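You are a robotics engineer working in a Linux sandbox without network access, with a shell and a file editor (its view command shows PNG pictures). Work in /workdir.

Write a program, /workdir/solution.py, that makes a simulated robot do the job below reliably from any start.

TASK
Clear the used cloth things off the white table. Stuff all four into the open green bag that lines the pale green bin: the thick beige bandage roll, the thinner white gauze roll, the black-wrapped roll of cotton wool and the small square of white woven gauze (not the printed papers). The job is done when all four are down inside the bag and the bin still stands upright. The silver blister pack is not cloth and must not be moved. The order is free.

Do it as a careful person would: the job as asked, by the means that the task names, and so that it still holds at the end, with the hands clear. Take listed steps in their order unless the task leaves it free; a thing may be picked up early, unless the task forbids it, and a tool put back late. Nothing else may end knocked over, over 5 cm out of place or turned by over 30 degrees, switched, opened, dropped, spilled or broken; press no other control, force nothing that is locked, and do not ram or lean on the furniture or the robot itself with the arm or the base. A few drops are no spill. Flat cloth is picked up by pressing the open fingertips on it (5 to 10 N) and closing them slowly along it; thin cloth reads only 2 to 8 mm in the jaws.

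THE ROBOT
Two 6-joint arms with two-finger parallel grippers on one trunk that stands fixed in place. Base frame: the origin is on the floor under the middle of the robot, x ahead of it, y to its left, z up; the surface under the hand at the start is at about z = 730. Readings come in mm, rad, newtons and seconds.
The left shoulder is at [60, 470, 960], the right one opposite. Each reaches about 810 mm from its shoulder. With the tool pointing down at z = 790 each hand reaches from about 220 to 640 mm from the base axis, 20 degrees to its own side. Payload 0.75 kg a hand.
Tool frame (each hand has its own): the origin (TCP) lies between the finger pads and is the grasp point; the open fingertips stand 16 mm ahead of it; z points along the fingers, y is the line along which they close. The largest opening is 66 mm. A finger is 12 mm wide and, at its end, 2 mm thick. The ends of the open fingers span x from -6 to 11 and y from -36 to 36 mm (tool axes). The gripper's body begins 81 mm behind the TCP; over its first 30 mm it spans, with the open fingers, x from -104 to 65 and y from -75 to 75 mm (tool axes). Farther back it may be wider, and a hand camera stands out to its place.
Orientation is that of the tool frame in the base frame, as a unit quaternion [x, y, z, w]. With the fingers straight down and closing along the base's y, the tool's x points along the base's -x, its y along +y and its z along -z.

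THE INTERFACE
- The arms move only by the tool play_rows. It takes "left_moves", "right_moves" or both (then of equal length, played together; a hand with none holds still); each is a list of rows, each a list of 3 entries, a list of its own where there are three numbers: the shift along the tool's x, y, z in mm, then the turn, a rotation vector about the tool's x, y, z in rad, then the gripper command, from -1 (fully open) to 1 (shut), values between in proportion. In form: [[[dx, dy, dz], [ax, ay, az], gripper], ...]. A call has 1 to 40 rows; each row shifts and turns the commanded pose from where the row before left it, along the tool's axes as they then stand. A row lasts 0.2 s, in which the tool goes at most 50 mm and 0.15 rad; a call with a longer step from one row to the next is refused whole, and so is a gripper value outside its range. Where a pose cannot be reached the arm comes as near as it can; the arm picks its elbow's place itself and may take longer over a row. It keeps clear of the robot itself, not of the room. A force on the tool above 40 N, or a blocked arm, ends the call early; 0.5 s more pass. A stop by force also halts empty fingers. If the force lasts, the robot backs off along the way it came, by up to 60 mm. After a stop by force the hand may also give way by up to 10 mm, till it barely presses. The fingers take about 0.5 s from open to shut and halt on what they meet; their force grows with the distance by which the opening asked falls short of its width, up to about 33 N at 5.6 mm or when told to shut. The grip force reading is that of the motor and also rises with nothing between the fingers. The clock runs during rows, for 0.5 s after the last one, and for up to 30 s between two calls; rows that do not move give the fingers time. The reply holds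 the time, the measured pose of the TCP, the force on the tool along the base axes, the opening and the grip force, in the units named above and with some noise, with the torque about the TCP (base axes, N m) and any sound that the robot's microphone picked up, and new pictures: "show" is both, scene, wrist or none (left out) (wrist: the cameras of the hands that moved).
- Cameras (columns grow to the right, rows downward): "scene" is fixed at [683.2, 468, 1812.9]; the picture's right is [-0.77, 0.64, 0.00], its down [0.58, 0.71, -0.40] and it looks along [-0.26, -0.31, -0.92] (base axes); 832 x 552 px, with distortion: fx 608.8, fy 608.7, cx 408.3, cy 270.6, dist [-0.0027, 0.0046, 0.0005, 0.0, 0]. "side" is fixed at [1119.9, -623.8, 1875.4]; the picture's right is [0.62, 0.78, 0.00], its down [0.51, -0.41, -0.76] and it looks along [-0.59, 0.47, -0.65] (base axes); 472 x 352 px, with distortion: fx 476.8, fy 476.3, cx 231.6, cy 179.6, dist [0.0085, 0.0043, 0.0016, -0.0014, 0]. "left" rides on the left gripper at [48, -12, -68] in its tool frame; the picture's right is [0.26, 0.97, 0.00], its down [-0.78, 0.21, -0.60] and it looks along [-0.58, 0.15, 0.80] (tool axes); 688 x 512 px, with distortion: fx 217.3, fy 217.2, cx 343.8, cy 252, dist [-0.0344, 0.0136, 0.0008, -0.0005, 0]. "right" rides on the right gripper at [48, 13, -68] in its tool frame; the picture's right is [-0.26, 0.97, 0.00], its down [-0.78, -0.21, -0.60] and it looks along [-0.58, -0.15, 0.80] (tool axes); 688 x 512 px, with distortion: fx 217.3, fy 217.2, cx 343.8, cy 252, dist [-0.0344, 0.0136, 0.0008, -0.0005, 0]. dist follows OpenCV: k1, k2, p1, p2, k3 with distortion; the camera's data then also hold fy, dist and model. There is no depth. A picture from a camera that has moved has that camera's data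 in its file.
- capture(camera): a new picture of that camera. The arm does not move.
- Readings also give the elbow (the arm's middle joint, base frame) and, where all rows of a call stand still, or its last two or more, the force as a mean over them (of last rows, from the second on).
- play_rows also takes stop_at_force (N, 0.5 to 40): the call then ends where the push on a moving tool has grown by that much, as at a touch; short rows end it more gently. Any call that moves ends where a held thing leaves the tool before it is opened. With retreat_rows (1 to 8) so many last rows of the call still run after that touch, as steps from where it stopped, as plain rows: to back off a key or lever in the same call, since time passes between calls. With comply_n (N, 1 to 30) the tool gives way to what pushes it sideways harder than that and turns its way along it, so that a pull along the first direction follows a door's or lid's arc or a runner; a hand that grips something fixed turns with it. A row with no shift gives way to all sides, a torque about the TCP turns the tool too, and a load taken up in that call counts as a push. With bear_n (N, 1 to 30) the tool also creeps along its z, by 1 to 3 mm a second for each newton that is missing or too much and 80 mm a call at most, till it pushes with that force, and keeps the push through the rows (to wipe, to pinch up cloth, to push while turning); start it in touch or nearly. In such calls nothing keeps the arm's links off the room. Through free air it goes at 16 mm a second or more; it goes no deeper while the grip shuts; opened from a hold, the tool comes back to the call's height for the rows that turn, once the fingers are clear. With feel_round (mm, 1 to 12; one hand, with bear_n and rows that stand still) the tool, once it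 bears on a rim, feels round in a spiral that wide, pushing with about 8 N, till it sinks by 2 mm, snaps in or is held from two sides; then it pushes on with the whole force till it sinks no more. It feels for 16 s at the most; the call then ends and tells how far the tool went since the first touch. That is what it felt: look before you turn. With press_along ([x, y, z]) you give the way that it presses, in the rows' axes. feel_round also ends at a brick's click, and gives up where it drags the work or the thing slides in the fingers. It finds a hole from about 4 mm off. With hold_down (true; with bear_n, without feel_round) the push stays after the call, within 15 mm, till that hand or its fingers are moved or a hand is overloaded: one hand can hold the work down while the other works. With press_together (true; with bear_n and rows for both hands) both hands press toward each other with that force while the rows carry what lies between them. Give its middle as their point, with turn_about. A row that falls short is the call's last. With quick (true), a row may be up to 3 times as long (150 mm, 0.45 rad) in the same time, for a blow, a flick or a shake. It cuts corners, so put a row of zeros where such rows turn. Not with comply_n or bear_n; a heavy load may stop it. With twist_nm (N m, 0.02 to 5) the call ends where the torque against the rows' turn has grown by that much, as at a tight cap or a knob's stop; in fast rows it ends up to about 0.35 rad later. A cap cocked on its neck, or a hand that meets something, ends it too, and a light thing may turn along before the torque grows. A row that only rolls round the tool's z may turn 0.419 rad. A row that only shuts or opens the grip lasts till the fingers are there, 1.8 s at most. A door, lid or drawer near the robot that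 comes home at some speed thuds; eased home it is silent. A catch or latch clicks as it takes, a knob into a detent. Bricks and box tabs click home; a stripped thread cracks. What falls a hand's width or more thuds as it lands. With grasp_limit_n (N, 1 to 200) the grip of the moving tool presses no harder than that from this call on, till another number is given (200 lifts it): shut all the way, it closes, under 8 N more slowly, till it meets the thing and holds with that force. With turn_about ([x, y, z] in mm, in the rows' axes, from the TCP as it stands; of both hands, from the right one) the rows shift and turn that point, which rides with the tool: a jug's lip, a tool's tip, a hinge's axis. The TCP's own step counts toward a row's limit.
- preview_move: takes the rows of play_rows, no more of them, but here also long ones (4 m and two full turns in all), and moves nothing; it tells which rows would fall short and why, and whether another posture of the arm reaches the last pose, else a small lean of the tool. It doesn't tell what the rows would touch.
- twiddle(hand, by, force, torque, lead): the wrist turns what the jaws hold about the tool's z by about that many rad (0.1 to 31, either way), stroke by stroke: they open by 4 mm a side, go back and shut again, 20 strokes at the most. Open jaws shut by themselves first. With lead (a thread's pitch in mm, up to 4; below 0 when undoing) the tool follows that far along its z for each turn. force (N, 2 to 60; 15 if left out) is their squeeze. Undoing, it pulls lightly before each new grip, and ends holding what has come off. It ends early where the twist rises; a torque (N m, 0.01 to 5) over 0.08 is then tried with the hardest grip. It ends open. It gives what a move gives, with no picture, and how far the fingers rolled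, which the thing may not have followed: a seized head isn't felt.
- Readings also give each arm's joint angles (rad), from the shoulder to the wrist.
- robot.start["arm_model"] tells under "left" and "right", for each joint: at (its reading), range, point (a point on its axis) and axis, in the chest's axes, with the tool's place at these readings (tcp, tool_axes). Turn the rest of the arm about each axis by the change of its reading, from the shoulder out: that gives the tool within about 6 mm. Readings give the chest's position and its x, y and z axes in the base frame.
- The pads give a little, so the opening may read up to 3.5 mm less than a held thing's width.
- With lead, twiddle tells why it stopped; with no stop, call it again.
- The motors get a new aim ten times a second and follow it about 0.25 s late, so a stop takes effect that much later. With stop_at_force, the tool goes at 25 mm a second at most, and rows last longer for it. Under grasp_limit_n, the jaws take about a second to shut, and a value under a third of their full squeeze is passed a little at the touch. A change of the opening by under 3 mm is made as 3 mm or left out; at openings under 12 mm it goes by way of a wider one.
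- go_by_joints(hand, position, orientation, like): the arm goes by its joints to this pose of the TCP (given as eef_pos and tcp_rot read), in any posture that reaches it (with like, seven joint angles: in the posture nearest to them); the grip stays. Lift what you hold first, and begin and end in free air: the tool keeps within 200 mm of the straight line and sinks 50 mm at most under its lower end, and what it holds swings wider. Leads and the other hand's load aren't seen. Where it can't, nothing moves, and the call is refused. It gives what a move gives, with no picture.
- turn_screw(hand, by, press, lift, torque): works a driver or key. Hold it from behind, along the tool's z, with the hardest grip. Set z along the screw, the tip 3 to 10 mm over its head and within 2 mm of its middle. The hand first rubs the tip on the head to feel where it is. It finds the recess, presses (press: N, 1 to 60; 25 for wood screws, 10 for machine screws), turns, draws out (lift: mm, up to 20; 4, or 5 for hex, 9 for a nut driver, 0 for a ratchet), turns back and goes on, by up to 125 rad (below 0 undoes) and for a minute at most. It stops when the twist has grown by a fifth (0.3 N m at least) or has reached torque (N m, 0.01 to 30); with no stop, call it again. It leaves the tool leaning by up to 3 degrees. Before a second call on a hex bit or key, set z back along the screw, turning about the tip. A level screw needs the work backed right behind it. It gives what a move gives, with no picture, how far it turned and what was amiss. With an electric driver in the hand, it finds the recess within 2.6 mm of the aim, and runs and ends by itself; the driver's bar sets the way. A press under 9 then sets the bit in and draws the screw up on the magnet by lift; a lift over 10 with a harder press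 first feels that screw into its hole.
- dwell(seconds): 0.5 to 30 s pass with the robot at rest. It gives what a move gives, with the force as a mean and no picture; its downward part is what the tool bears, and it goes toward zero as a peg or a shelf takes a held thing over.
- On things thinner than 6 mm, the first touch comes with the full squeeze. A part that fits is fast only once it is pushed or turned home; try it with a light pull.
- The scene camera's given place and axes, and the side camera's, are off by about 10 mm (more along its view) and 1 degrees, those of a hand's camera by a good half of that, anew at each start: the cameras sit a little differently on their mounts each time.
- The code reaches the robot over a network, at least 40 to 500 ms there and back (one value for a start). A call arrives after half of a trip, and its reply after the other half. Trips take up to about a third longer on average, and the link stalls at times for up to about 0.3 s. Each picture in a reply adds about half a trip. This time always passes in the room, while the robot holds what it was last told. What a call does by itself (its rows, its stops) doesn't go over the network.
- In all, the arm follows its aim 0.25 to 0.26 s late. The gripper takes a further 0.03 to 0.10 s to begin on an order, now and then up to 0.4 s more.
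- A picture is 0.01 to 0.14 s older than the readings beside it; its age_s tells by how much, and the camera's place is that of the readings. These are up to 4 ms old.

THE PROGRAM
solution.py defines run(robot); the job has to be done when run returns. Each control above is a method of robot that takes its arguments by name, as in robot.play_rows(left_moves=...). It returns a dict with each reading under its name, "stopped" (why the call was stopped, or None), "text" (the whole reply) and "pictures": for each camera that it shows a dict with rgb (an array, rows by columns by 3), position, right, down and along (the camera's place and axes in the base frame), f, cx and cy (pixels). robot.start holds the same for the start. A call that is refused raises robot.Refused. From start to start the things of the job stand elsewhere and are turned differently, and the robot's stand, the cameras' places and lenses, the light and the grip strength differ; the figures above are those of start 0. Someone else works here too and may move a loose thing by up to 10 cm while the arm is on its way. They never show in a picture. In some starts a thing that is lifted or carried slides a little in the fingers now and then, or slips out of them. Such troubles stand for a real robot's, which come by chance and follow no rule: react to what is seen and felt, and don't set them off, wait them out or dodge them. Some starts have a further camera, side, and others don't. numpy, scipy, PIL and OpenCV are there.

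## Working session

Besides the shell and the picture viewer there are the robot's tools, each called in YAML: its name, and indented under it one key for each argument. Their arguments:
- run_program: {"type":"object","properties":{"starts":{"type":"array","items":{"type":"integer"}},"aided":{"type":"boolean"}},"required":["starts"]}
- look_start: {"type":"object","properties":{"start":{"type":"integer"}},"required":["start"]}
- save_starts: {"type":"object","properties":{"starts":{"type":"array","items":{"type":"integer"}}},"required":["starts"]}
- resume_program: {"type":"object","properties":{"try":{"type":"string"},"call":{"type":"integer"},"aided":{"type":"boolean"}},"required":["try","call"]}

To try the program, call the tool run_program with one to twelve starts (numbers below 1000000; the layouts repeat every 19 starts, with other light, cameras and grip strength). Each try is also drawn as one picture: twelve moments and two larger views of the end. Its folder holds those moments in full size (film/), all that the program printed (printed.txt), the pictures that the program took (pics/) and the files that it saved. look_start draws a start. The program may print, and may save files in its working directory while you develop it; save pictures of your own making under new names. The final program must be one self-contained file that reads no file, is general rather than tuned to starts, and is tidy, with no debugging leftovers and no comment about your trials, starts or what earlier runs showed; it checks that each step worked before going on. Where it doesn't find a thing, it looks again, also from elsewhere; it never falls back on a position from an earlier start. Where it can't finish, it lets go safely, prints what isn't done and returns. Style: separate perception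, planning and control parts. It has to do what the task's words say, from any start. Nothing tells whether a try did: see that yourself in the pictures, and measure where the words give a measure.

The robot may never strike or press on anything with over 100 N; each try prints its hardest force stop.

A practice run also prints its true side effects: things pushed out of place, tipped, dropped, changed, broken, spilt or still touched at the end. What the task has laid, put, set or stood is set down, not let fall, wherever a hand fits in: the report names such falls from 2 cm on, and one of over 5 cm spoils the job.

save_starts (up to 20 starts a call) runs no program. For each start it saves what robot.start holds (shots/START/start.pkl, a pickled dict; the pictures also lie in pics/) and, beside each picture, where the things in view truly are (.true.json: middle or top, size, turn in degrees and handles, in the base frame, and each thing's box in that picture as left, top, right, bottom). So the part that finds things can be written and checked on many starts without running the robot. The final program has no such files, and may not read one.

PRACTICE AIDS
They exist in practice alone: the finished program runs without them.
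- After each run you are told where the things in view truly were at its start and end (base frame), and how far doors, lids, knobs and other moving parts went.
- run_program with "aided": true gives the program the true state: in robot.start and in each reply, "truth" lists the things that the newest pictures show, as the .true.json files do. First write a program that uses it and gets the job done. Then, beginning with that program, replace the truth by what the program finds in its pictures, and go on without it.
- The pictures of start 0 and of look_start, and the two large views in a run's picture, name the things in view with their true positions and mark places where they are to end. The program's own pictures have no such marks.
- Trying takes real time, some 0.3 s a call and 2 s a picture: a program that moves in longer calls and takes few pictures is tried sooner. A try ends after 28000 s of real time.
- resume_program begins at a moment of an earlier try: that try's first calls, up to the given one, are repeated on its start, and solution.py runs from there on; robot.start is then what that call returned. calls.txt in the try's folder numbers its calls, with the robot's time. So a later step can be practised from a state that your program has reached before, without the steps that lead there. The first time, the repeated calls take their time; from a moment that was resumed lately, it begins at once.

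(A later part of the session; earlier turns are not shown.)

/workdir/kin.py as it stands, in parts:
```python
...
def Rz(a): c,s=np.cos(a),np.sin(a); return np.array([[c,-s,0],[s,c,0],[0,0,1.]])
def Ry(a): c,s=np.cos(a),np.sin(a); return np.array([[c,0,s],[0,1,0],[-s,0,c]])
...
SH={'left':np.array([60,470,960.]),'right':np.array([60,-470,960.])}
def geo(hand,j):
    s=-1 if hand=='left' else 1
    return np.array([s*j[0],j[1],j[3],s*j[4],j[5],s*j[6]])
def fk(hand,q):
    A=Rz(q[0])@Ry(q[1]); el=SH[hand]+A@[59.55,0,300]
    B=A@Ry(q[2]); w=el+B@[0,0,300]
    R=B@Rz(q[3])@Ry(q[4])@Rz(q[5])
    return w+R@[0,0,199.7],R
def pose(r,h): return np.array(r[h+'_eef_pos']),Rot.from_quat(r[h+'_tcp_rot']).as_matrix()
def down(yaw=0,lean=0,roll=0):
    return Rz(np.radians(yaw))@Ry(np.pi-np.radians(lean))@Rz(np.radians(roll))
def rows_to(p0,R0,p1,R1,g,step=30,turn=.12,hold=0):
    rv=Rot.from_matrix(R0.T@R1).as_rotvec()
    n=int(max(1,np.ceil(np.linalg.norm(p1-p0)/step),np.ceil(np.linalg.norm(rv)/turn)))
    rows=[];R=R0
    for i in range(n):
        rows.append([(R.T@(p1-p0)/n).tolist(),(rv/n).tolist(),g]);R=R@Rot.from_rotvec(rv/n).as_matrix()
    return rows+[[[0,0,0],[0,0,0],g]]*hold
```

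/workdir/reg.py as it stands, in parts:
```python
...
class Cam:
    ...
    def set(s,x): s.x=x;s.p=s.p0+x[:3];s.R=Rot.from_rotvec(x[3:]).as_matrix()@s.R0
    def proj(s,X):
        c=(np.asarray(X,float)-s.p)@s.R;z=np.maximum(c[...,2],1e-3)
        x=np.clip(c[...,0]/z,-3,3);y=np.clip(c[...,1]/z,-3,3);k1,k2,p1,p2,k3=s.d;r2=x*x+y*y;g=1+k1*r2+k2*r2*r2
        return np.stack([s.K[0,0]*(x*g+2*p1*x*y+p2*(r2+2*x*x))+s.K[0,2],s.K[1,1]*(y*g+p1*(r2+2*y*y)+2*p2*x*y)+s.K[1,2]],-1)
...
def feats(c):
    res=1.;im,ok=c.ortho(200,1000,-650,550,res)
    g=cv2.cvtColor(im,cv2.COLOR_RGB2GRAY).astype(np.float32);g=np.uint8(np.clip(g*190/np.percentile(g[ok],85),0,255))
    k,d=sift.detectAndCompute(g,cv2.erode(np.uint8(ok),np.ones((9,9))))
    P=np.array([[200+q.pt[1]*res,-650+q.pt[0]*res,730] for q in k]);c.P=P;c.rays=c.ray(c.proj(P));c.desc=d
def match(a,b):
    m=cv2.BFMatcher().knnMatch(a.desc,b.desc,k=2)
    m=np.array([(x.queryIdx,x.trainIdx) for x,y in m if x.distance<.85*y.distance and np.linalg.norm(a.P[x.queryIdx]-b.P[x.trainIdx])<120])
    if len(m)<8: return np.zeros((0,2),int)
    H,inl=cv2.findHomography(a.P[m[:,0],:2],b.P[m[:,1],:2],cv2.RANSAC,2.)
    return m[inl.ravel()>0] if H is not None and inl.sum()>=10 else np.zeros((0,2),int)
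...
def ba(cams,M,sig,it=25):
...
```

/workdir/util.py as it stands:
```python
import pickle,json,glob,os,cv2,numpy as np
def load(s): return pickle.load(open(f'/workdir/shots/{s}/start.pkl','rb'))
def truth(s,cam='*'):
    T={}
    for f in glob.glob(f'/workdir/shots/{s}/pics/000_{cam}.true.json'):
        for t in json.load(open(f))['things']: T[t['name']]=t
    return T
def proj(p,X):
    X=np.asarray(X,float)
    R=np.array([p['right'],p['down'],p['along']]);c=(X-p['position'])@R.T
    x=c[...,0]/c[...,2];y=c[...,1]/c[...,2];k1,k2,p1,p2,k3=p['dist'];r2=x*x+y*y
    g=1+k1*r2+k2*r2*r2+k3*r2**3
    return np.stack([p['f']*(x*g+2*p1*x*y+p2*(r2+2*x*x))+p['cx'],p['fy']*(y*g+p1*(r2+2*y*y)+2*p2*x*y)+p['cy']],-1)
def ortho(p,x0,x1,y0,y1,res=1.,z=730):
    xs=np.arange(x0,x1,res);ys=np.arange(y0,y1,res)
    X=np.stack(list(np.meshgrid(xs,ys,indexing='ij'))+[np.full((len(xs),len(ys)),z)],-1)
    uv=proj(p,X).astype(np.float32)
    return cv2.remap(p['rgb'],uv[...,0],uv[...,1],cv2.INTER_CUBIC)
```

run_program:
  starts: [3]
  aided: true

```text
start 3: the program ran to its end; ended at 33 s after 13 calls; force stops 0; side effects: none; picture: runs/003_start3/film.png
truly, at the start (base frame, mm): blister pack middle [465.0, -138.0, 732.0], turned 2.0 degrees; crepe bandage middle [459.0, 30.0, 750.0]; waste bin middle [414.0, 229.0, 861.0], turned 69.0 degrees; gauze bandage middle [320.0, 30.0, 745.0]; cotton wool roll middle [450.0, -79.0, 747.0]; gauze swab middle [320.0, -90.0, 731.0], its own corners [[300.0, -135.0, 731.0], [365.0, -110.0, 731.0], [340.0, -45.0, 731.0], [275.0, -70.0, 731.0]], 100% lying open; hand gel pump bottle pump middle [312.0, -575.0, 928.0], slid to -0.0 (shut 0.0, open 13.0); lid middle [310.0, -670.0, 940.0], turned 100.0 degrees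; bin liner middle [415.0, 231.0, 875.0]; lid middle [405.0, -540.0, 859.0], turned 80.0 degrees; hand gel pump bottle middle [310.0, -565.0, 818.0], turned 100.0 degrees; bin handle middle [461.0, 381.0, 891.0], turned to -0.0 degrees (shut 0.0, open 220.0); medicine bottle middle [405.0, -540.0, 798.0], turned 80.0 degrees; water bottle middle [310.0, -670.0, 836.0], turned 100.0 degrees; rubber stamp middle [300.0, -475.0, 769.0], turned 80.0 degrees; inspection card middle [405.0, -435.0, 730.0], its own corners [[352.0, -478.0, 730.0], [462.0, -472.0, 730.0], [458.0, -392.0, 730.0], [348.0, -398.0, 730.0]], 100% lying open
truly, at the end (base frame, mm): blister pack middle [465.0, -138.0, 732.0], turned 2.0 degrees; crepe bandage middle [459.0, 30.0, 750.0]; waste bin middle [414.0, 229.0, 861.0], turned 69.0 degrees; gauze bandage middle [320.0, 30.0, 745.0]; cotton wool roll middle [450.0, -79.0, 747.0]; gauze swab middle [320.0, -90.0, 731.0], its own corners [[300.0, -135.0, 731.0], [365.0, -110.0, 731.0], [340.0, -45.0, 731.0], [275.0, -70.0, 731.0]], 100% lying open; bin liner middle [415.0, 231.0, 875.0]; bin handle middle [461.0, 381.0, 891.0], turned to -0.0 degrees (shut 0.0, open 220.0); contents list middle [335.0, -295.0, 731.0], its own corners [[288.0, -372.0, 730.0], [393.0, -365.0, 730.0], [382.0, -218.0, 730.0], [278.0, -225.0, 731.0]], 100% lying open; Monday lid middle [522.0, -272.0, 754.0], turned to -0.0 degrees (shut 0.0, open 125.0); Tuesday lid middle [548.0, -271.0, 754.0], turned to -0.0 degrees (shut 0.0, open 125.0); tweezer arm middle [457.0, -341.0, 735.0], turned to -0.0 degrees (shut 0.0, open 2.0); tweezers middle [450.0, -340.0, 732.0], turned 84.0 degrees; Wednesday lid middle [574.0, -270.0, 754.0], turned to -0.0 degrees (shut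 0.0, open 125.0); hand gel pump bottle pump middle [312.0, -575.0, 928.0], slid to -0.0 (shut 0.0, open 13.0); lid middle [405.0, -540.0, 859.0], turned 80.0 degrees
truly, parts that move: hand gel pump bottle pump slides from 0 (shut) to 13 (open) mm: -0 at the start, -0 to -0 on the way, -0 at the end; bin handle turns from 0 (shut) to 220 (open) degrees: -0 at the start, -0 to -0 on the way, -0 at the end; Monday lid turns from 0 (shut) to 125 (open) degrees: -0 at the start, -0 to -0 on the way, -0 at the end; Tuesday lid turns from 0 (shut) to 125 (open) degrees: -0 at the start, -0 to -0 on the way, -0 at the end; tweezer arm turns from 0 (shut) to 2 (open) degrees: -0 at the start, -0 to -0 on the way, -0 at the end; Wednesday lid turns from 0 (shut) to 125 (open) degrees: -0 at the start, -0 to -0 on the way, -0 at the end; Thursday lid turns from 0 (shut) to 125 (open) degrees: -0 at the start, -0 to -0 on the way, -0 at the end; Friday lid turns from 0 (shut) to 125 (open) degrees: -0 at the start, -0 to -0 on the way, -0 at the end
corners': [[300.0, -135.0, 731.0], [365.0, -110.0, 731.0], [340.0, -45.0, 731.0], [275.0, -70.0, 731.0]], 'lies_open': 1.0}, {'name': 'hand gel pump bottle pump', 'centre': [312.0, -575.0, 928.0], 'handles': [[310.0, -565.0, 935.0]], 'moves': 'slides', 'axis': [0.0, 0.0, -1.0], 'now': -0.0, 'shut_open': [0.0, 13.0]}, {'name': 'lid', 'centre': [310.0, -670.0, 940.0], 'size': [32.0, 32.0, 13.0], 'yaw': 100.0, 'tilt': 0, 'foot_top_z': [933.0, 946.0]}, {'name': 'bin liner', 'centre': [415.0, 231.0, 875.0], 'corners': [[369.0, 440.0, 881.0], [253.0, 158.0, 862.0], [482.0, 72.0, 877.0], [590.0, 354.0, 888.0]], 'top_z': 992.0}, {'name': 'lid', 'centre': [405.0, -540.0, 859.0], 'size': [33.0, 33.0, 20.0], 'yaw': 80.0, 'tilt': 0, 'foot_top_z':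 [849.0, 869.0]}, {'name': 'hand gel pump bottle', 'centre': [310.0, -565.0, 818.0], 'size': [72.0, 72.0, 177.0], 'yaw': 100.0, 'tilt': 0, 'foot_top_z': [730.0, 907.0]}, {'name': 'bin handle', 'centre': [461.0, 381.0, 891.0], 'handles': [[466.0, 405.0, 882.0]], 'moves': 'turns', 'axis': [0.93, -0.36, 0.0], 'pivot': [414.0, 229.0, 952.0], 'now': -0.0, 'shut_open': [0.0, 220.0]}, {'name': 'medicine bottle', 'centre': [405.0, -540.0, 798.0], 'size': [54.0, 54.0, 136.0], 'yaw': 80.0, 'tilt': 0, 'foot_top_z': [730.0, 866.0]}, {'name': 'water bottle', 'centre': [310.0, -670.0, 836.0], 'size': [64.0, 64.0, 213.0], 'yaw': 100.0, 'tilt': 0, 'foot_top_z': [730.0, 943.0]}, {'name': 'rubber stamp', 'centre': [300.0, -475.0, 769.0], 'size': [62.0, 32.0, 78.0], 'yaw': 80.0, 'tilt': 0, 'foot_top_z': [730.0, 808.0], 'handles': [[300.0, -475.0, 791.0]]}, {'name': 'inspection card', 'centre': [405.0, -435.0, 730.0], 'corners': [[458.0, -392.0, 730.0], [348.0, -398.0, 730.0], [352.0, -478.0, 730.0], [462.0, -472.0, 730.0]], 'top_z': 731.0, 'own_corners': [[352.0, -478.0, 730.0], [462.0, -472.0, 730.0], [458.0, -392.0, 730.0], [348.0, -398.0, 730.0]], 'lies_open': 1.0}], 'pictures': {}}
right [350.6, -202.0, 1101.0] [ 350. -200. 1100.] None
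right [421.7, -104.7, 945.0] [ 420. -100.  950.] None
right [481.7, -49.5, 900.3] [480. -50. 900.] None
right [480.3, -52.3, 893.4] [480. -50. 900.] None
right [481.0, -52.4, 893.4] [480. -50. 900.] None
right [480.8, -52.2, 893.6] [480. -50. 900.] None
right [480.7, -51.8, 894.3] [480. -50. 900.] None
right [421.9, -24.8, 878.6] [420. -20. 900.] None
right [350.6, -198.1, 1089.8] [ 350. -200. 1100.] None
left [411.0, 228.6, 1104.6] [ 414.  229. 1100.] None
left [352.9, 224.4, 1091.0] [ 350.  229. 1100.] None
```

```bash
cd /workdir; head -2 runs/003_start3/printed.txt | cut -c1-700; cat > t2.py <<'E'
from reg import *
from kin import *
L=pickle.load(open('runs/003_start3/log.pkl','rb'))
def box(im,c,o,R,lo,hi,col):
    P=np.array([[x,y,z] for x in (lo[0],hi[0]) for y in (lo[1],hi[1]) for z in (lo[2],hi[2])],float)@R.T+o
    u=c.proj(P)*2
    for i in range(8):
        for b in (1,2,4):
            if not i&b: cv2.line(im,tuple(np.int32(u[i])),tuple(np.int32(u[i|b])),col,1)
ims=[]
for k in [2,3,5,7]:
    h,r=L[k];c=Cam(r['pictures']['scene']);c.set(np.r_[0,0,0,np.radians(-.4)*c.R0[:,1]*-1])
    im=np.uint8(255*np.clip(c.rgb[:,:,::-1]/130.,0,1)**.55);im=cv2.resize(im,None,fx=2,fy=2,interpolation=cv2.INTER_CUBIC)
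    q=geo(h,r[h+'_joint angles']);p,R=fk(h,q)
    A=Rz(q[0])@Ry(q[1]); el=SH[h]+A@[59.55,0,300];B=A@Ry(q[2])
    box(im,c,p,R,(-25,-75,-111),(25,75,-70),(0,0,255))
    box(im,c,p,R,(-115,-28,-150),(-55,28,-90),(0,255,0))
    box(im,c,p,R,(33,-2,-83),(63,28,-53),(255,255,0))
    box(im,c,p,R,(-25,-30,-215),(25,30,-111),(255,0,255))
    box(im,c,el,B,(-22,-30,0),(22,30,310),(0,255,255))
    ims.append(im[330:1050,0:820])
cv2.imwrite('v/a.png',np.vstack([np.hstack(ims[:2]),np.hstack(ims[2:])]))
E
python3 t2.py
```

```text
{'stopped': None, 'text': 'every row is in reach', 'every row is in reach': '', 'truth': [{'name': 'blister pack', 'centre': [465.0, -138.0, 732.0], 'size': [64.0, 59.0, 4.0], 'yaw': 2.0, 'tilt': 0, 'foot_top_z': [730.0, 734.0]}, {'name': 'crepe bandage', 'centre': [459.0, 30.0, 750.0], 'corners': [[491.0, 61.0, 751.0], [417.0, 38.0, 752.0], [429.0, -1.0, 754.0], [503.0, 23.0, 751.0]], 'top_z': 773.0}, {'name': 'waste bin', 'centre': [414.0, 229.0, 861.0], 'size': [230.0, 230.0, 262.0], 'yaw': 69.0, 'tilt': 0, 'foot_top_z': [730.0, 992.0]}, {'name': 'gauze bandage', 'centre': [320.0, 30.0, 745.0], 'corners': [[332.0, 65.0, 741.0], [306.0, 65.0, 748.0], [307.0, -5.0, 741.0], [333.0, -5.0, 741
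{'stopped': None, 'text': 'right hand would fall short: row 1 (row 1: joint 5 at its end (1 is at the shoulder); short by 379.0 mm and 0.0 rad; no clear posture reaches the last pose from here)', 'right hand would fall short': 'row 1 (row 1: joint 5 at its end (1 is at the shoulder); short by 379.0 mm and 0.0 rad; no clear posture reaches the last pose from here)', 'truth': [{'name': 'blister pack', 'centre': [465.0, -138.0, 732.0], 'size': [64.0, 59.0, 4.0], 'yaw': 2.0, 'tilt': 0, 'foot_top_z': [730.0, 734.0]}, {'name': 'crepe bandage', 'centre': [459.0, 30.0, 750.0], 'corners': [[491.0, 61.0, 751.0], [417.0, 38.0, 752.0], [429.0, -1.0, 754.0], [503.0, 23.0, 751.0]], 'top_z': 773.0}, {'name
```

View /workdir/v/a.png

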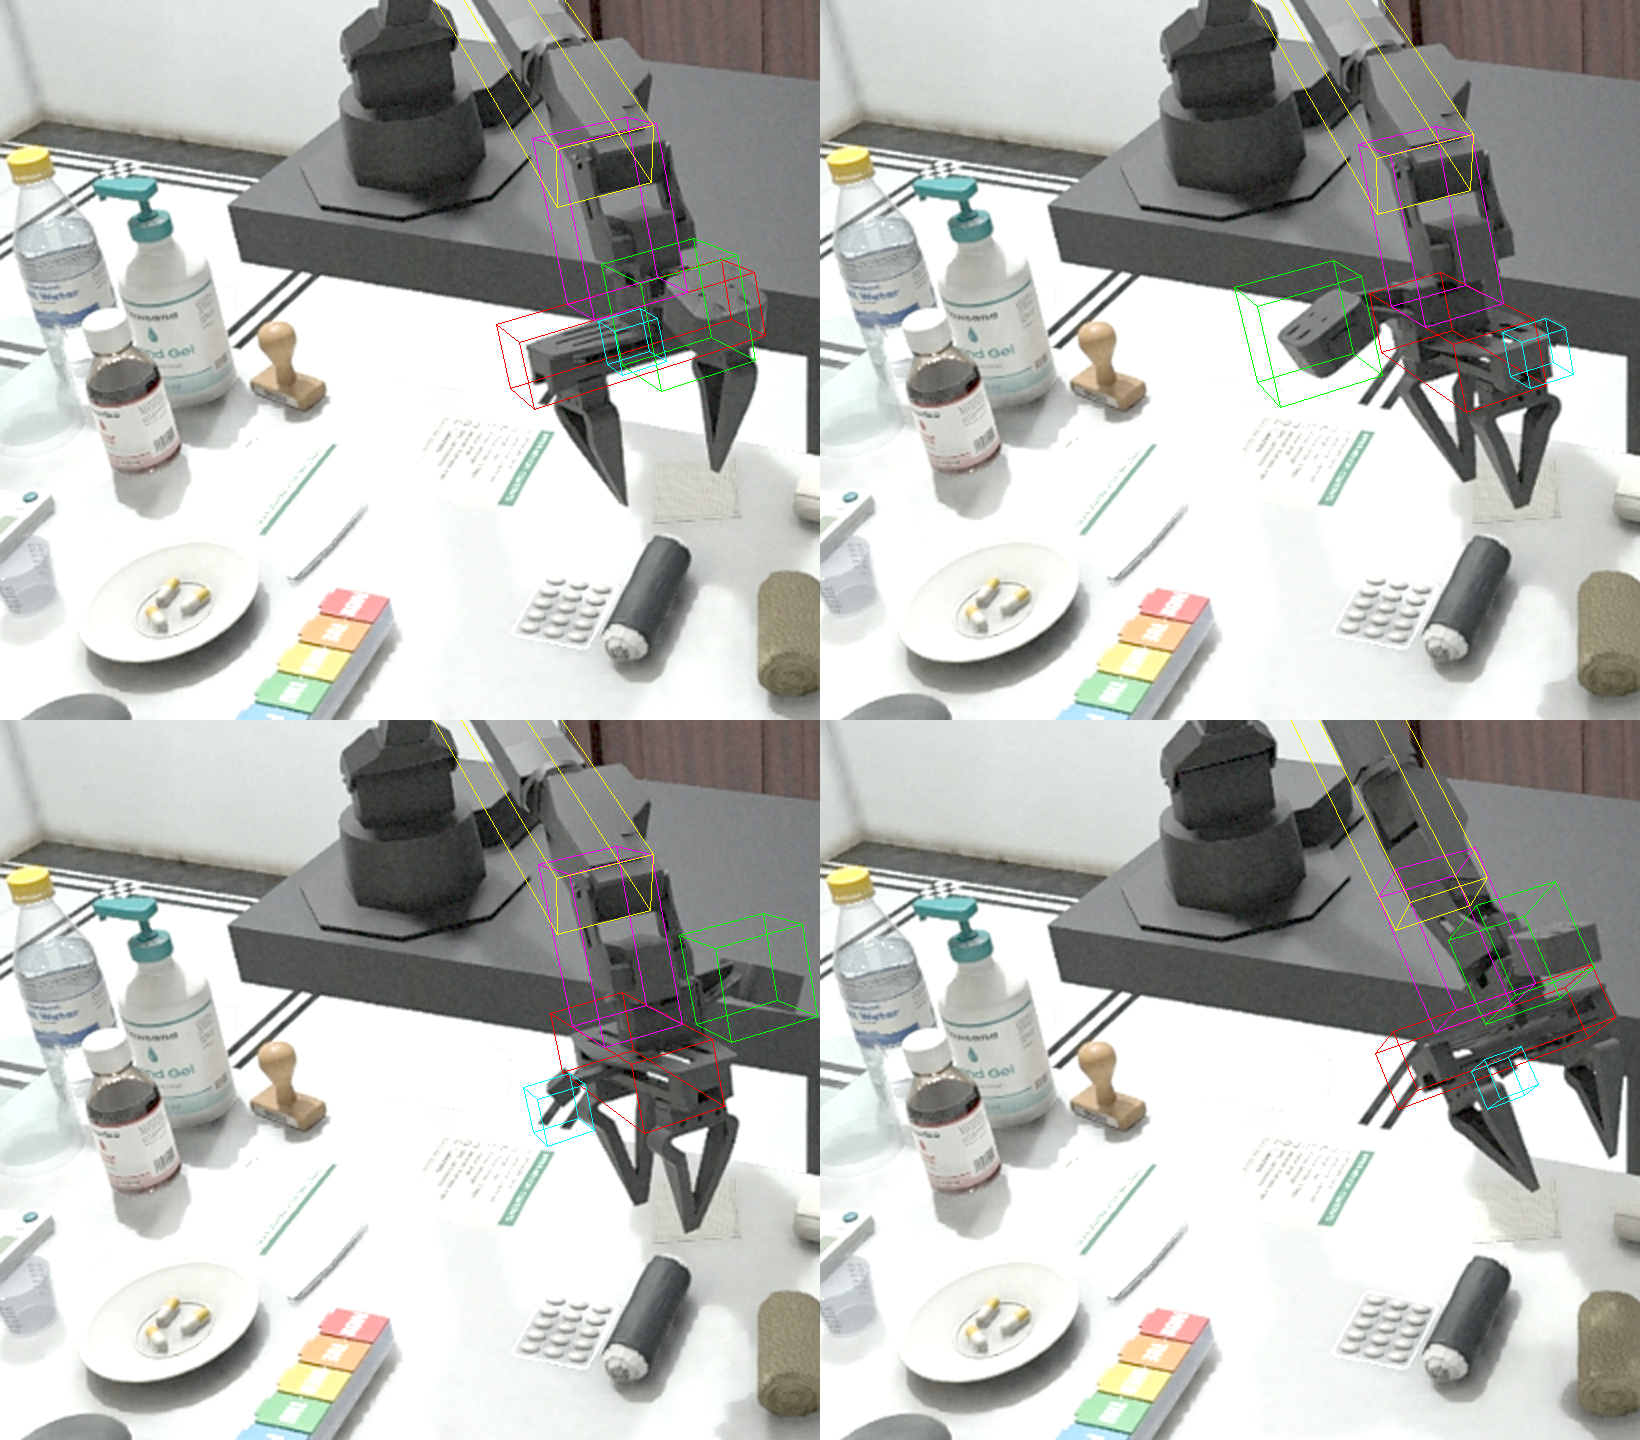

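```bash
cd /workdir; cat > t3.py <<'E'
from reg import *
def rsq(h,r,z,n=8):
    P=[]
    for k,(sx,sy) in enumerate([(1,1),(-1,1),(-1,-1),(1,-1)]):
        a=np.linspace(k,k+1,n)*np.pi/2;P+=list(np.c_[sx*(h-r)+r*np.cos(a),sy*(h-r)+r*np.sin(a),a*0+z])
    return np.array(P)
ims=[]
for s,k in [(3,0),(8,0),(12,0),(11,0),(15,0),(2,2)]:
    d=load(s);T=truth(s);cams=[Cam(d['pictures'][c]) for c in ['scene','side','left','right']]
    for c in cams: feats(c)
    M={(i,j):match(cams[i],cams[j]) for i in range(4) for j in range(i)};M={k:m for k,m in M.items() if len(m)}
    ba(cams,M,[[10,10,15,.015,.015,.015]]*2+[[7,7,7,.07,.07,.07]]*2)
    c=cams[k];b=T['waste bin'];a=np.radians(b['yaw']);R=np.array([[np.cos(a),-np.sin(a),0],[np.sin(a),np.cos(a),0],[0,0,1]]);o=np.array(b['centre'][:2]+[0])
    u=c.proj(b['centre']);S=1.5 if s in(3,8,11) else 2
    x0,y0=u[0]-275/S,u[1]-275/S
    im=cv2.warpAffine(np.uint8(255*np.clip(c.rgb[:,:,::-1]/150.,0,1)**.7),np.array([[S,0,-x0*S],[0,S,-y0*S]]),(550,550),flags=cv2.INTER_CUBIC)
    for P,col in [(rsq(115,35,992),(0,0,255)),(rsq(80,25,730),(255,0,0)),(np.array([[170,-45,882],[180,0,882],[170,45,882],[150,90,892],[0,115,952],[0,-115,952],[150,-90,892]]),(255,0,255))]:
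        P=np.vstack([np.linspace(P[i],P[(i+1)%len(P)],2) for i in range(len(P))])
        cv2.polylines(im,[np.int32((c.proj(P@R.T+o)-[x0,y0])*S)],True,col,1)
    ims.append(im)
    print(s,np.round((np.array(T['bin liner']['corners'])-o)@R).tolist(),np.round((np.array(T['bin handle']['handles'])-o)@R))
cv2.imwrite('v/a.png',np.vstack([np.hstack(ims[:3]),np.hstack(ims[3:])]))
E
python3 t3.py
```

```text
3 [[181.0, 118.0, 881.0], [-124.0, 125.0, 862.0], [-122.0, -120.0, 877.0], [180.0, -120.0, 888.0]] [[183.  15. 882.]]
8 [[181.0, -118.0, 888.0], [164.0, 135.0, 883.0], [-125.0, 123.0, 862.0], [-122.0, -123.0, 877.0]] [[182.  17. 882.]]
12 [[181.0, 117.0, 881.0], [-112.0, 134.0, 863.0], [-122.0, -120.0, 877.0], [179.0, -119.0, 888.0]] [[183.  15. 882.]]
11 [[-123.0, -120.0, 877.0], [180.0, -120.0, 888.0], [180.0, 117.0, 881.0], [-113.0, 135.0, 863.0]] [[183.  14. 882.]]
15 [[165.0, 133.0, 883.0], [-113.0, 135.0, 863.0], [-123.0, -121.0, 877.0], [180.0, -119.0, 888.0]] [[183.  15. 882.]]
2 [[181.0, -119.0, 888.0], [165.0, 134.0, 883.0], [-113.0, 134.0, 863.0], [-123.0, -122.0, 877.0]] [[183.  15. 882.]]
```

View /workdir/v/a.png

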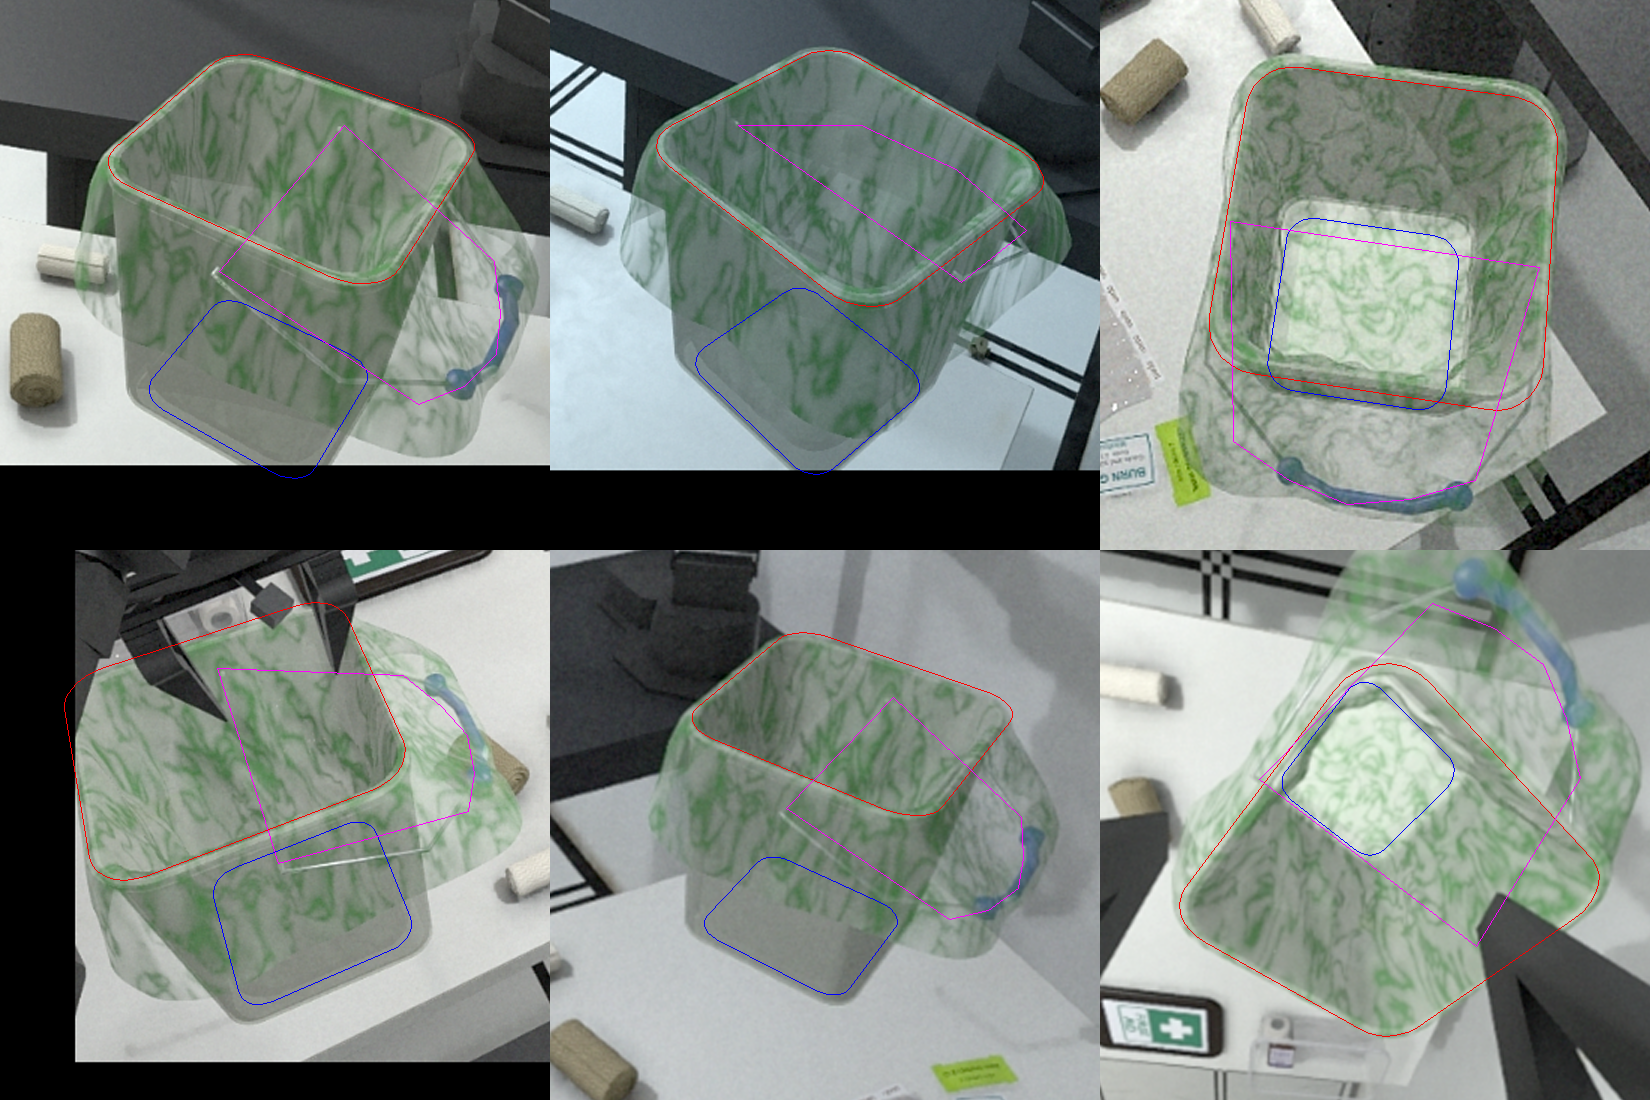

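```bash
cd /workdir; cat kin.py > solution.py; cat >> solution.py <<'E'
def run(robot):
    r=robot.start
    log=[('start',r)]
    T={t['name']:t for t in r['truth']}
    cmd={h:pose(r,h) for h in ('left','right')}
    def go(h,p,R,g=-1,show='wrist',**k):
        p=np.array(p,float)
        r=robot.play_rows(**{h+'_moves':rows_to(*cmd[h],p,R,g,hold=2,step=40)},show=show,**k)
        cmd[h]=(p,R)
        if show!='none': log.append((h,r))
        return r
    b=np.array(T['waste bin']['centre']);d=b-SH['left'];az=np.arctan2(d[1],d[0]);u=np.array([np.cos(az),np.sin(az),0]);v=np.array([-u[1],u[0],0]);b[2]=1120
    go('left',b-80*u-50*v,down(np.degrees(az)-8,18))
    go('left',b-60*u+60*v,down(np.degrees(az)+8,15,20))
    go('left',b*[1,1,0]+[0,0,1050],down(np.degrees(az),0,0))
    go('left',[330,80,1080],down(-55,18))
    go('left',[280,420,1150],down(0),show='none')
    go('right',[330,-280,1080],down(35,10))
    go('right',[340,-140,980],down(50,15))
    s=np.array(T['gauze swab']['centre']);c=np.array(T['cotton wool roll']['centre'])
    go('right',s+[0,0,100],down(45,0,20))
    go('right',s+[0,0,45],down(45,0,20),g=-.4)
    go('right',c+[-40,-20,90],down(40,25,30),show='none')
    go('right',c+[-20,-8,45],down(40,30,30))
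    go('right',[330,-250,1080],down(35,10),g=1,show='both')
    pickle.dump(log,open('log.pkl','wb'))
E
```

```text
(no output)
```

run_program:
  starts: [3,11,14,19,20,23,26,27,29,35,37,51]
  aided: true

```text
start 3: the program ran to its end; ended at 25 s after 12 calls; force stops 0; side effects: none; picture: runs/004_start3/film.png
truly, at the start (base frame, mm): blister pack middle [465.0, -138.0, 732.0], turned 2.0 degrees; crepe bandage middle [459.0, 30.0, 750.0]; waste bin middle [414.0, 229.0, 861.0], turned 69.0 degrees; gauze bandage middle [320.0, 30.0, 745.0]; cotton wool roll middle [450.0, -79.0, 747.0]; gauze swab middle [320.0, -90.0, 731.0], its own corners [[300.0, -135.0, 731.0], [365.0, -110.0, 731.0], [340.0, -45.0, 731.0], [275.0, -70.0, 731.0]], 100% lying open; hand gel pump bottle pump middle [312.0, -575.0, 928.0], slid to -0.0 (shut 0.0, open 13.0); lid middle [310.0, -670.0, 940.0], turned 100.0 degrees; bin liner middle [415.0, 231.0, 875.0]; lid middle [405.0, -540.0, 859.0], turned 80.0 degrees; hand gel pump bottle middle [310.0, -565.0, 818.0], turned 100.0 degrees; bin handle middle [461.0, 381.0, 891.0], turned to -0.0 degrees (shut 0.0, open 220.0); medicine bottle middle [405.0, -540.0, 798.0], turned 80.0 degrees; water bottle middle [310.0, -670.0, 836.0], turned 100.0 degrees; rubber stamp middle [300.0, -475.0, 769.0], turned 80.0 degrees; inspection card middle [405.0, -435.0, 730.0], its own corners [[352.0, -478.0, 730.0], [462.0, -472.0, 730.0], [458.0, -392.0, 730.0], [348.0, -398.0, 730.0]], 100% lying open
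truly, at the end (base frame, mm): blister pack middle [465.0, -138.0, 732.0], turned 2.0 degrees; crepe bandage middle [459.0, 30.0, 750.0]; waste bin middle [414.0, 229.0, 861.0], turned 69.0 degrees; gauze bandage middle [320.0, 30.0, 745.0]; cotton wool roll middle [450.0, -79.0, 747.0]; gauze swab middle [320.0, -90.0, 731.0], its own corners [[300.0, -135.0, 731.0], [365.0, -110.0, 731.0], [340.0, -45.0, 731.0], [275.0, -70.0, 731.0]], 100% lying open; bin handle middle [461.0, 381.0, 891.0], turned to -0.0 degrees (shut 0.0, open 220.0); bin liner middle [415.0, 231.0, 875.0]; contents list middle [335.0, -295.0, 731.0], its own corners [[288.0, -372.0, 730.0], [393.0, -365.0, 730.0], [382.0, -218.0, 730.0], [278.0, -225.0, 731.0]], 100% lying open; hand gel pump bottle pump middle [312.0, -575.0, 928.0], slid to -0.0 (shut 0.0, open 13.0); lid middle [405.0, -540.0, 859.0], turned 80.0 degrees; tweezer arm middle [457.0, -341.0, 735.0], turned to -0.0 degrees (shut 0.0, open 2.0); Monday lid middle [522.0, -272.0, 754.0], turned to -0.0 degrees (shut 0.0, open 125.0); tweezers middle [450.0, -340.0, 732.0], turned 84.0 degrees; Tuesday lid middle [548.0, -271.0, 754.0], turned to -0.0 degrees (shut 0.0, open 125.0); rubber stamp middle [300.0, -475.0, 769.0], turned 80.0 degrees
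truly, parts that move: hand gel pump bottle pump slides from 0 (shut) to 13 (open) mm: -0 at the start, -0 to -0 on the way, -0 at the end; bin handle turns from 0 (shut) to 220 (open) degrees: -0 at the start, -0 to -0 on the way, -0 at the end; tweezer arm turns from 0 (shut) to 2 (open) degrees: -0 at the start, -0 to -0 on the way, -0 at the end; Monday lid turns from 0 (shut) to 125 (open) degrees: -0 at the start, -0 to -0 on the way, -0 at the end; Tuesday lid turns from 0 (shut) to 125 (open) degrees: -0 at the start, -0 to -0 on the way, -0 at the end; Wednesday lid turns from 0 (shut) to 125 (open) degrees: -0 at the start, -0 to -0 on the way, -0 at the end; Thursday lid turns from 0 (shut) to 125 (open) degrees: -0 at the start, -0 to -0 on the way, -0 at the end; Friday lid turns from 0 (shut) to 125 (open) degrees: -0 at the start, -0 to -0 on the way, -0 at the end

start 11: the program ran to its end; ended at 26 s after 12 calls; force stops 0; side effects: none; picture: runs/004_start11/film.png
truly, at the start (base frame, mm): blister pack middle [440.0, -34.0, 732.0], turned 13.0 degrees; crepe bandage middle [509.0, 130.0, 750.0]; waste bin middle [442.0, 338.0, 861.0], turned -92.0 degrees; gauze bandage middle [370.0, 130.0, 745.0]; cotton wool roll middle [500.0, 21.0, 747.0]; gauze swab middle [370.0, 10.0, 731.0], its own corners [[350.0, -35.0, 731.0], [415.0, -10.0, 732.0], [390.0, 55.0, 731.0], [325.0, 30.0, 731.0]], 100% lying open; hand gel pump bottle pump middle [362.0, -475.0, 928.0], slid to -0.0 (shut 0.0, open 13.0); lid middle [360.0, -570.0, 940.0], turned 100.0 degrees; bin liner middle [442.0, 336.0, 875.0]; lid middle [455.0, -440.0, 859.0], turned 80.0 degrees; bin handle middle [447.0, 179.0, 891.0], turned to -0.0 degrees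 (shut 0.0, open 220.0); water bottle middle [360.0, -570.0, 836.0], turned 100.0 degrees; hand gel pump bottle middle [360.0, -465.0, 818.0], turned 100.0 degrees; medicine bottle middle [455.0, -440.0, 798.0], turned 80.0 degrees; rubber stamp middle [350.0, -375.0, 769.0], turned 80.0 degrees; tumbler middle [450.0, -550.0, 776.0], turned 0.0 degrees
truly, at the end (base frame, mm): blister pack middle [440.0, -34.0, 732.0], turned 13.0 degrees; crepe bandage middle [509.0, 130.0, 750.0]; waste bin middle [442.0, 338.0, 861.0], turned -92.0 degrees; gauze bandage middle [370.0, 130.0, 745.0]; cotton wool roll middle [497.0, 11.0, 748.0]; gauze swab middle [370.0, 10.0, 731.0], its own corners [[350.0, -35.0, 731.0], [415.0, -10.0, 732.0], [390.0, 55.0, 731.0], [325.0, 30.0, 731.0]], 100% lying open; hand gel pump bottle pump middle [362.0, -475.0, 928.0], slid to -0.0 (shut 0.0, open 13.0); lid middle [455.0, -440.0, 859.0], turned 80.0 degrees; bin liner middle [442.0, 336.0, 875.0]; rubber stamp middle [350.0, -375.0, 769.0], turned 80.0 degrees; hand gel pump bottle middle [360.0, -465.0, 818.0], turned 100.0 degrees; lid middle [360.0, -570.0, 940.0], turned 100.0 degrees; contents list middle [385.0, -195.0, 731.0], its own corners [[338.0, -272.0, 730.0], [443.0, -265.0, 730.0], [432.0, -118.0, 730.0], [328.0, -125.0, 731.0]], 100% lying open; medicine bottle middle [455.0, -440.0, 798.0], turned 80.0 degrees; inspection card middle [455.0, -335.0, 730.0], its own corners [[402.0, -378.0, 730.0], [512.0, -372.0, 730.0], [508.0, -292.0, 730.0], [398.0, -298.0, 730.0]], 100% lying open; tweezer arm middle [507.0, -241.0, 735.0], turned to -0.0 degrees (shut 0.0, open 2.0)
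truly, parts that move: hand gel pump bottle pump slides from 0 (shut) to 13 (open) mm: -0 at the start, -0 to -0 on the way, -0 at the end; bin handle turns from 0 (shut) to 220 (open) degrees: -0 at the start, -0 to -0 on the way, -0 at the end; tweezer arm turns from 0 (shut) to 2 (open) degrees: -0 at the start, -0 to -0 on the way, -0 at the end; Monday lid turns from 0 (shut) to 125 (open) degrees: -0 at the start, -0 to -0 on the way, -0 at the end; Tuesday lid turns from 0 (shut) to 125 (open) degrees: -0 at the start, -0 to -0 on the way, -0 at the end; Wednesday lid turns from 0 (shut) to 125 (open) degrees: -0 at the start, -0 to -0 on the way, -0 at the end; Thursday lid turns from 0 (shut) to 125 (open) degrees: -0 at the start, -0 to -0 on the way, -0 at the end; Friday lid turns from 0 (shut) to 125 (open) degrees: -0 at the start, -0 to -0 on the way, -0 at the end

start 14: the program ran to its end; ended at 27 s after 12 calls; force stops 0; side effects: none; picture: runs/004_start14/film.png
truly, at the start (base frame, mm): blister pack middle [511.0, -129.0, 732.0], turned 142.0 degrees; crepe bandage middle [509.0, 80.0, 750.0]; waste bin middle [431.0, 273.0, 861.0], turned -27.0 degrees; gauze bandage middle [370.0, 80.0, 745.0]; cotton wool roll middle [500.0, -29.0, 747.0]; gauze swab middle [370.0, -40.0, 731.0], its own corners [[350.0, -85.0, 731.0], [415.0, -60.0, 731.0], [390.0, 5.0, 731.0], [325.0, -20.0, 731.0]], 100% lying open; hand gel pump bottle pump middle [362.0, -525.0, 928.0], slid to -0.0 (shut 0.0, open 13.0); lid middle [360.0, -620.0, 940.0], turned 100.0 degrees; bin liner middle [433.0, 272.0, 875.0]; lid middle [455.0, -490.0, 859.0], turned 80.0 degrees; hand gel pump bottle middle [360.0, -515.0, 818.0], turned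 100.0 degrees; water bottle middle [360.0, -620.0, 836.0], turned 100.0 degrees; bin handle middle [578.0, 212.0, 891.0], turned to -0.0 degrees (shut 0.0, open 220.0); medicine bottle middle [455.0, -490.0, 798.0], turned 80.0 degrees; rubber stamp middle [350.0, -425.0, 769.0], turned 80.0 degrees; tumbler middle [450.0, -600.0, 776.0], turned 0.0 degrees
truly, at the end (base frame, mm): blister pack middle [511.0, -129.0, 732.0], turned 142.0 degrees; crepe bandage middle [509.0, 80.0, 750.0]; waste bin middle [431.0, 273.0, 861.0], turned -27.0 degrees; gauze bandage middle [370.0, 80.0, 745.0]; cotton wool roll middle [500.0, -29.0, 747.0]; gauze swab middle [370.0, -40.0, 731.0], its own corners [[350.0, -85.0, 731.0], [415.0, -60.0, 731.0], [390.0, 5.0, 731.0], [325.0, -20.0, 731.0]], 100% lying open; hand gel pump bottle pump middle [362.0, -525.0, 928.0], slid to -0.0 (shut 0.0, open 13.0); bin liner middle [433.0, 272.0, 875.0]; contents list middle [385.0, -245.0, 731.0], its own corners [[338.0, -322.0, 730.0], [443.0, -315.0, 730.0], [432.0, -168.0, 730.0], [328.0, -175.0, 731.0]], 100% lying open; lid middle [455.0, -490.0, 859.0], turned 80.0 degrees; rubber stamp middle [350.0, -425.0, 769.0], turned 80.0 degrees; tweezer arm middle [507.0, -291.0, 735.0], turned to -0.0 degrees (shut 0.0, open 2.0); hand gel pump bottle middle [360.0, -515.0, 818.0], turned 100.0 degrees; tweezers middle [500.0, -290.0, 732.0], turned 84.0 degrees; inspection card middle [455.0, -385.0, 730.0], its own corners [[402.0, -428.0, 730.0], [512.0, -422.0, 730.0], [508.0, -342.0, 730.0], [398.0, -348.0, 730.0]], 100% lying open; medicine bottle middle [455.0, -490.0, 798.0], turned 80.0 degrees
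truly, parts that move: hand gel pump bottle pump slides from 0 (shut) to 13 (open) mm: -0 at the start, -0 to -0 on the way, -0 at the end; bin handle turns from 0 (shut) to 220 (open) degrees: -0 at the start, -0 to -0 on the way, -0 at the end; tweezer arm turns from 0 (shut) to 2 (open) degrees: -0 at the start, -0 to -0 on the way, -0 at the end; Monday lid turns from 0 (shut) to 125 (open) degrees: -0 at the start, -0 to -0 on the way, -0 at the end; Tuesday lid turns from 0 (shut) to 125 (open) degrees: -0 at the start, -0 to -0 on the way, -0 at the end; Wednesday lid turns from 0 (shut) to 125 (open) degrees: -0 at the start, -0 to -0 on the way, -0 at the end; Thursday lid turns from 0 (shut) to 125 (open) degrees: -0 at the start, -0 to -0 on the way, -0 at the end; Friday lid turns from 0 (shut) to 125 (open) degrees: -0 at the start, -0 to -0 on the way, -0 at the end

start 19: the program ran to its end; ended at 27 s after 12 calls; force stops 0; side effects: none; picture: runs/004_start19/film.png
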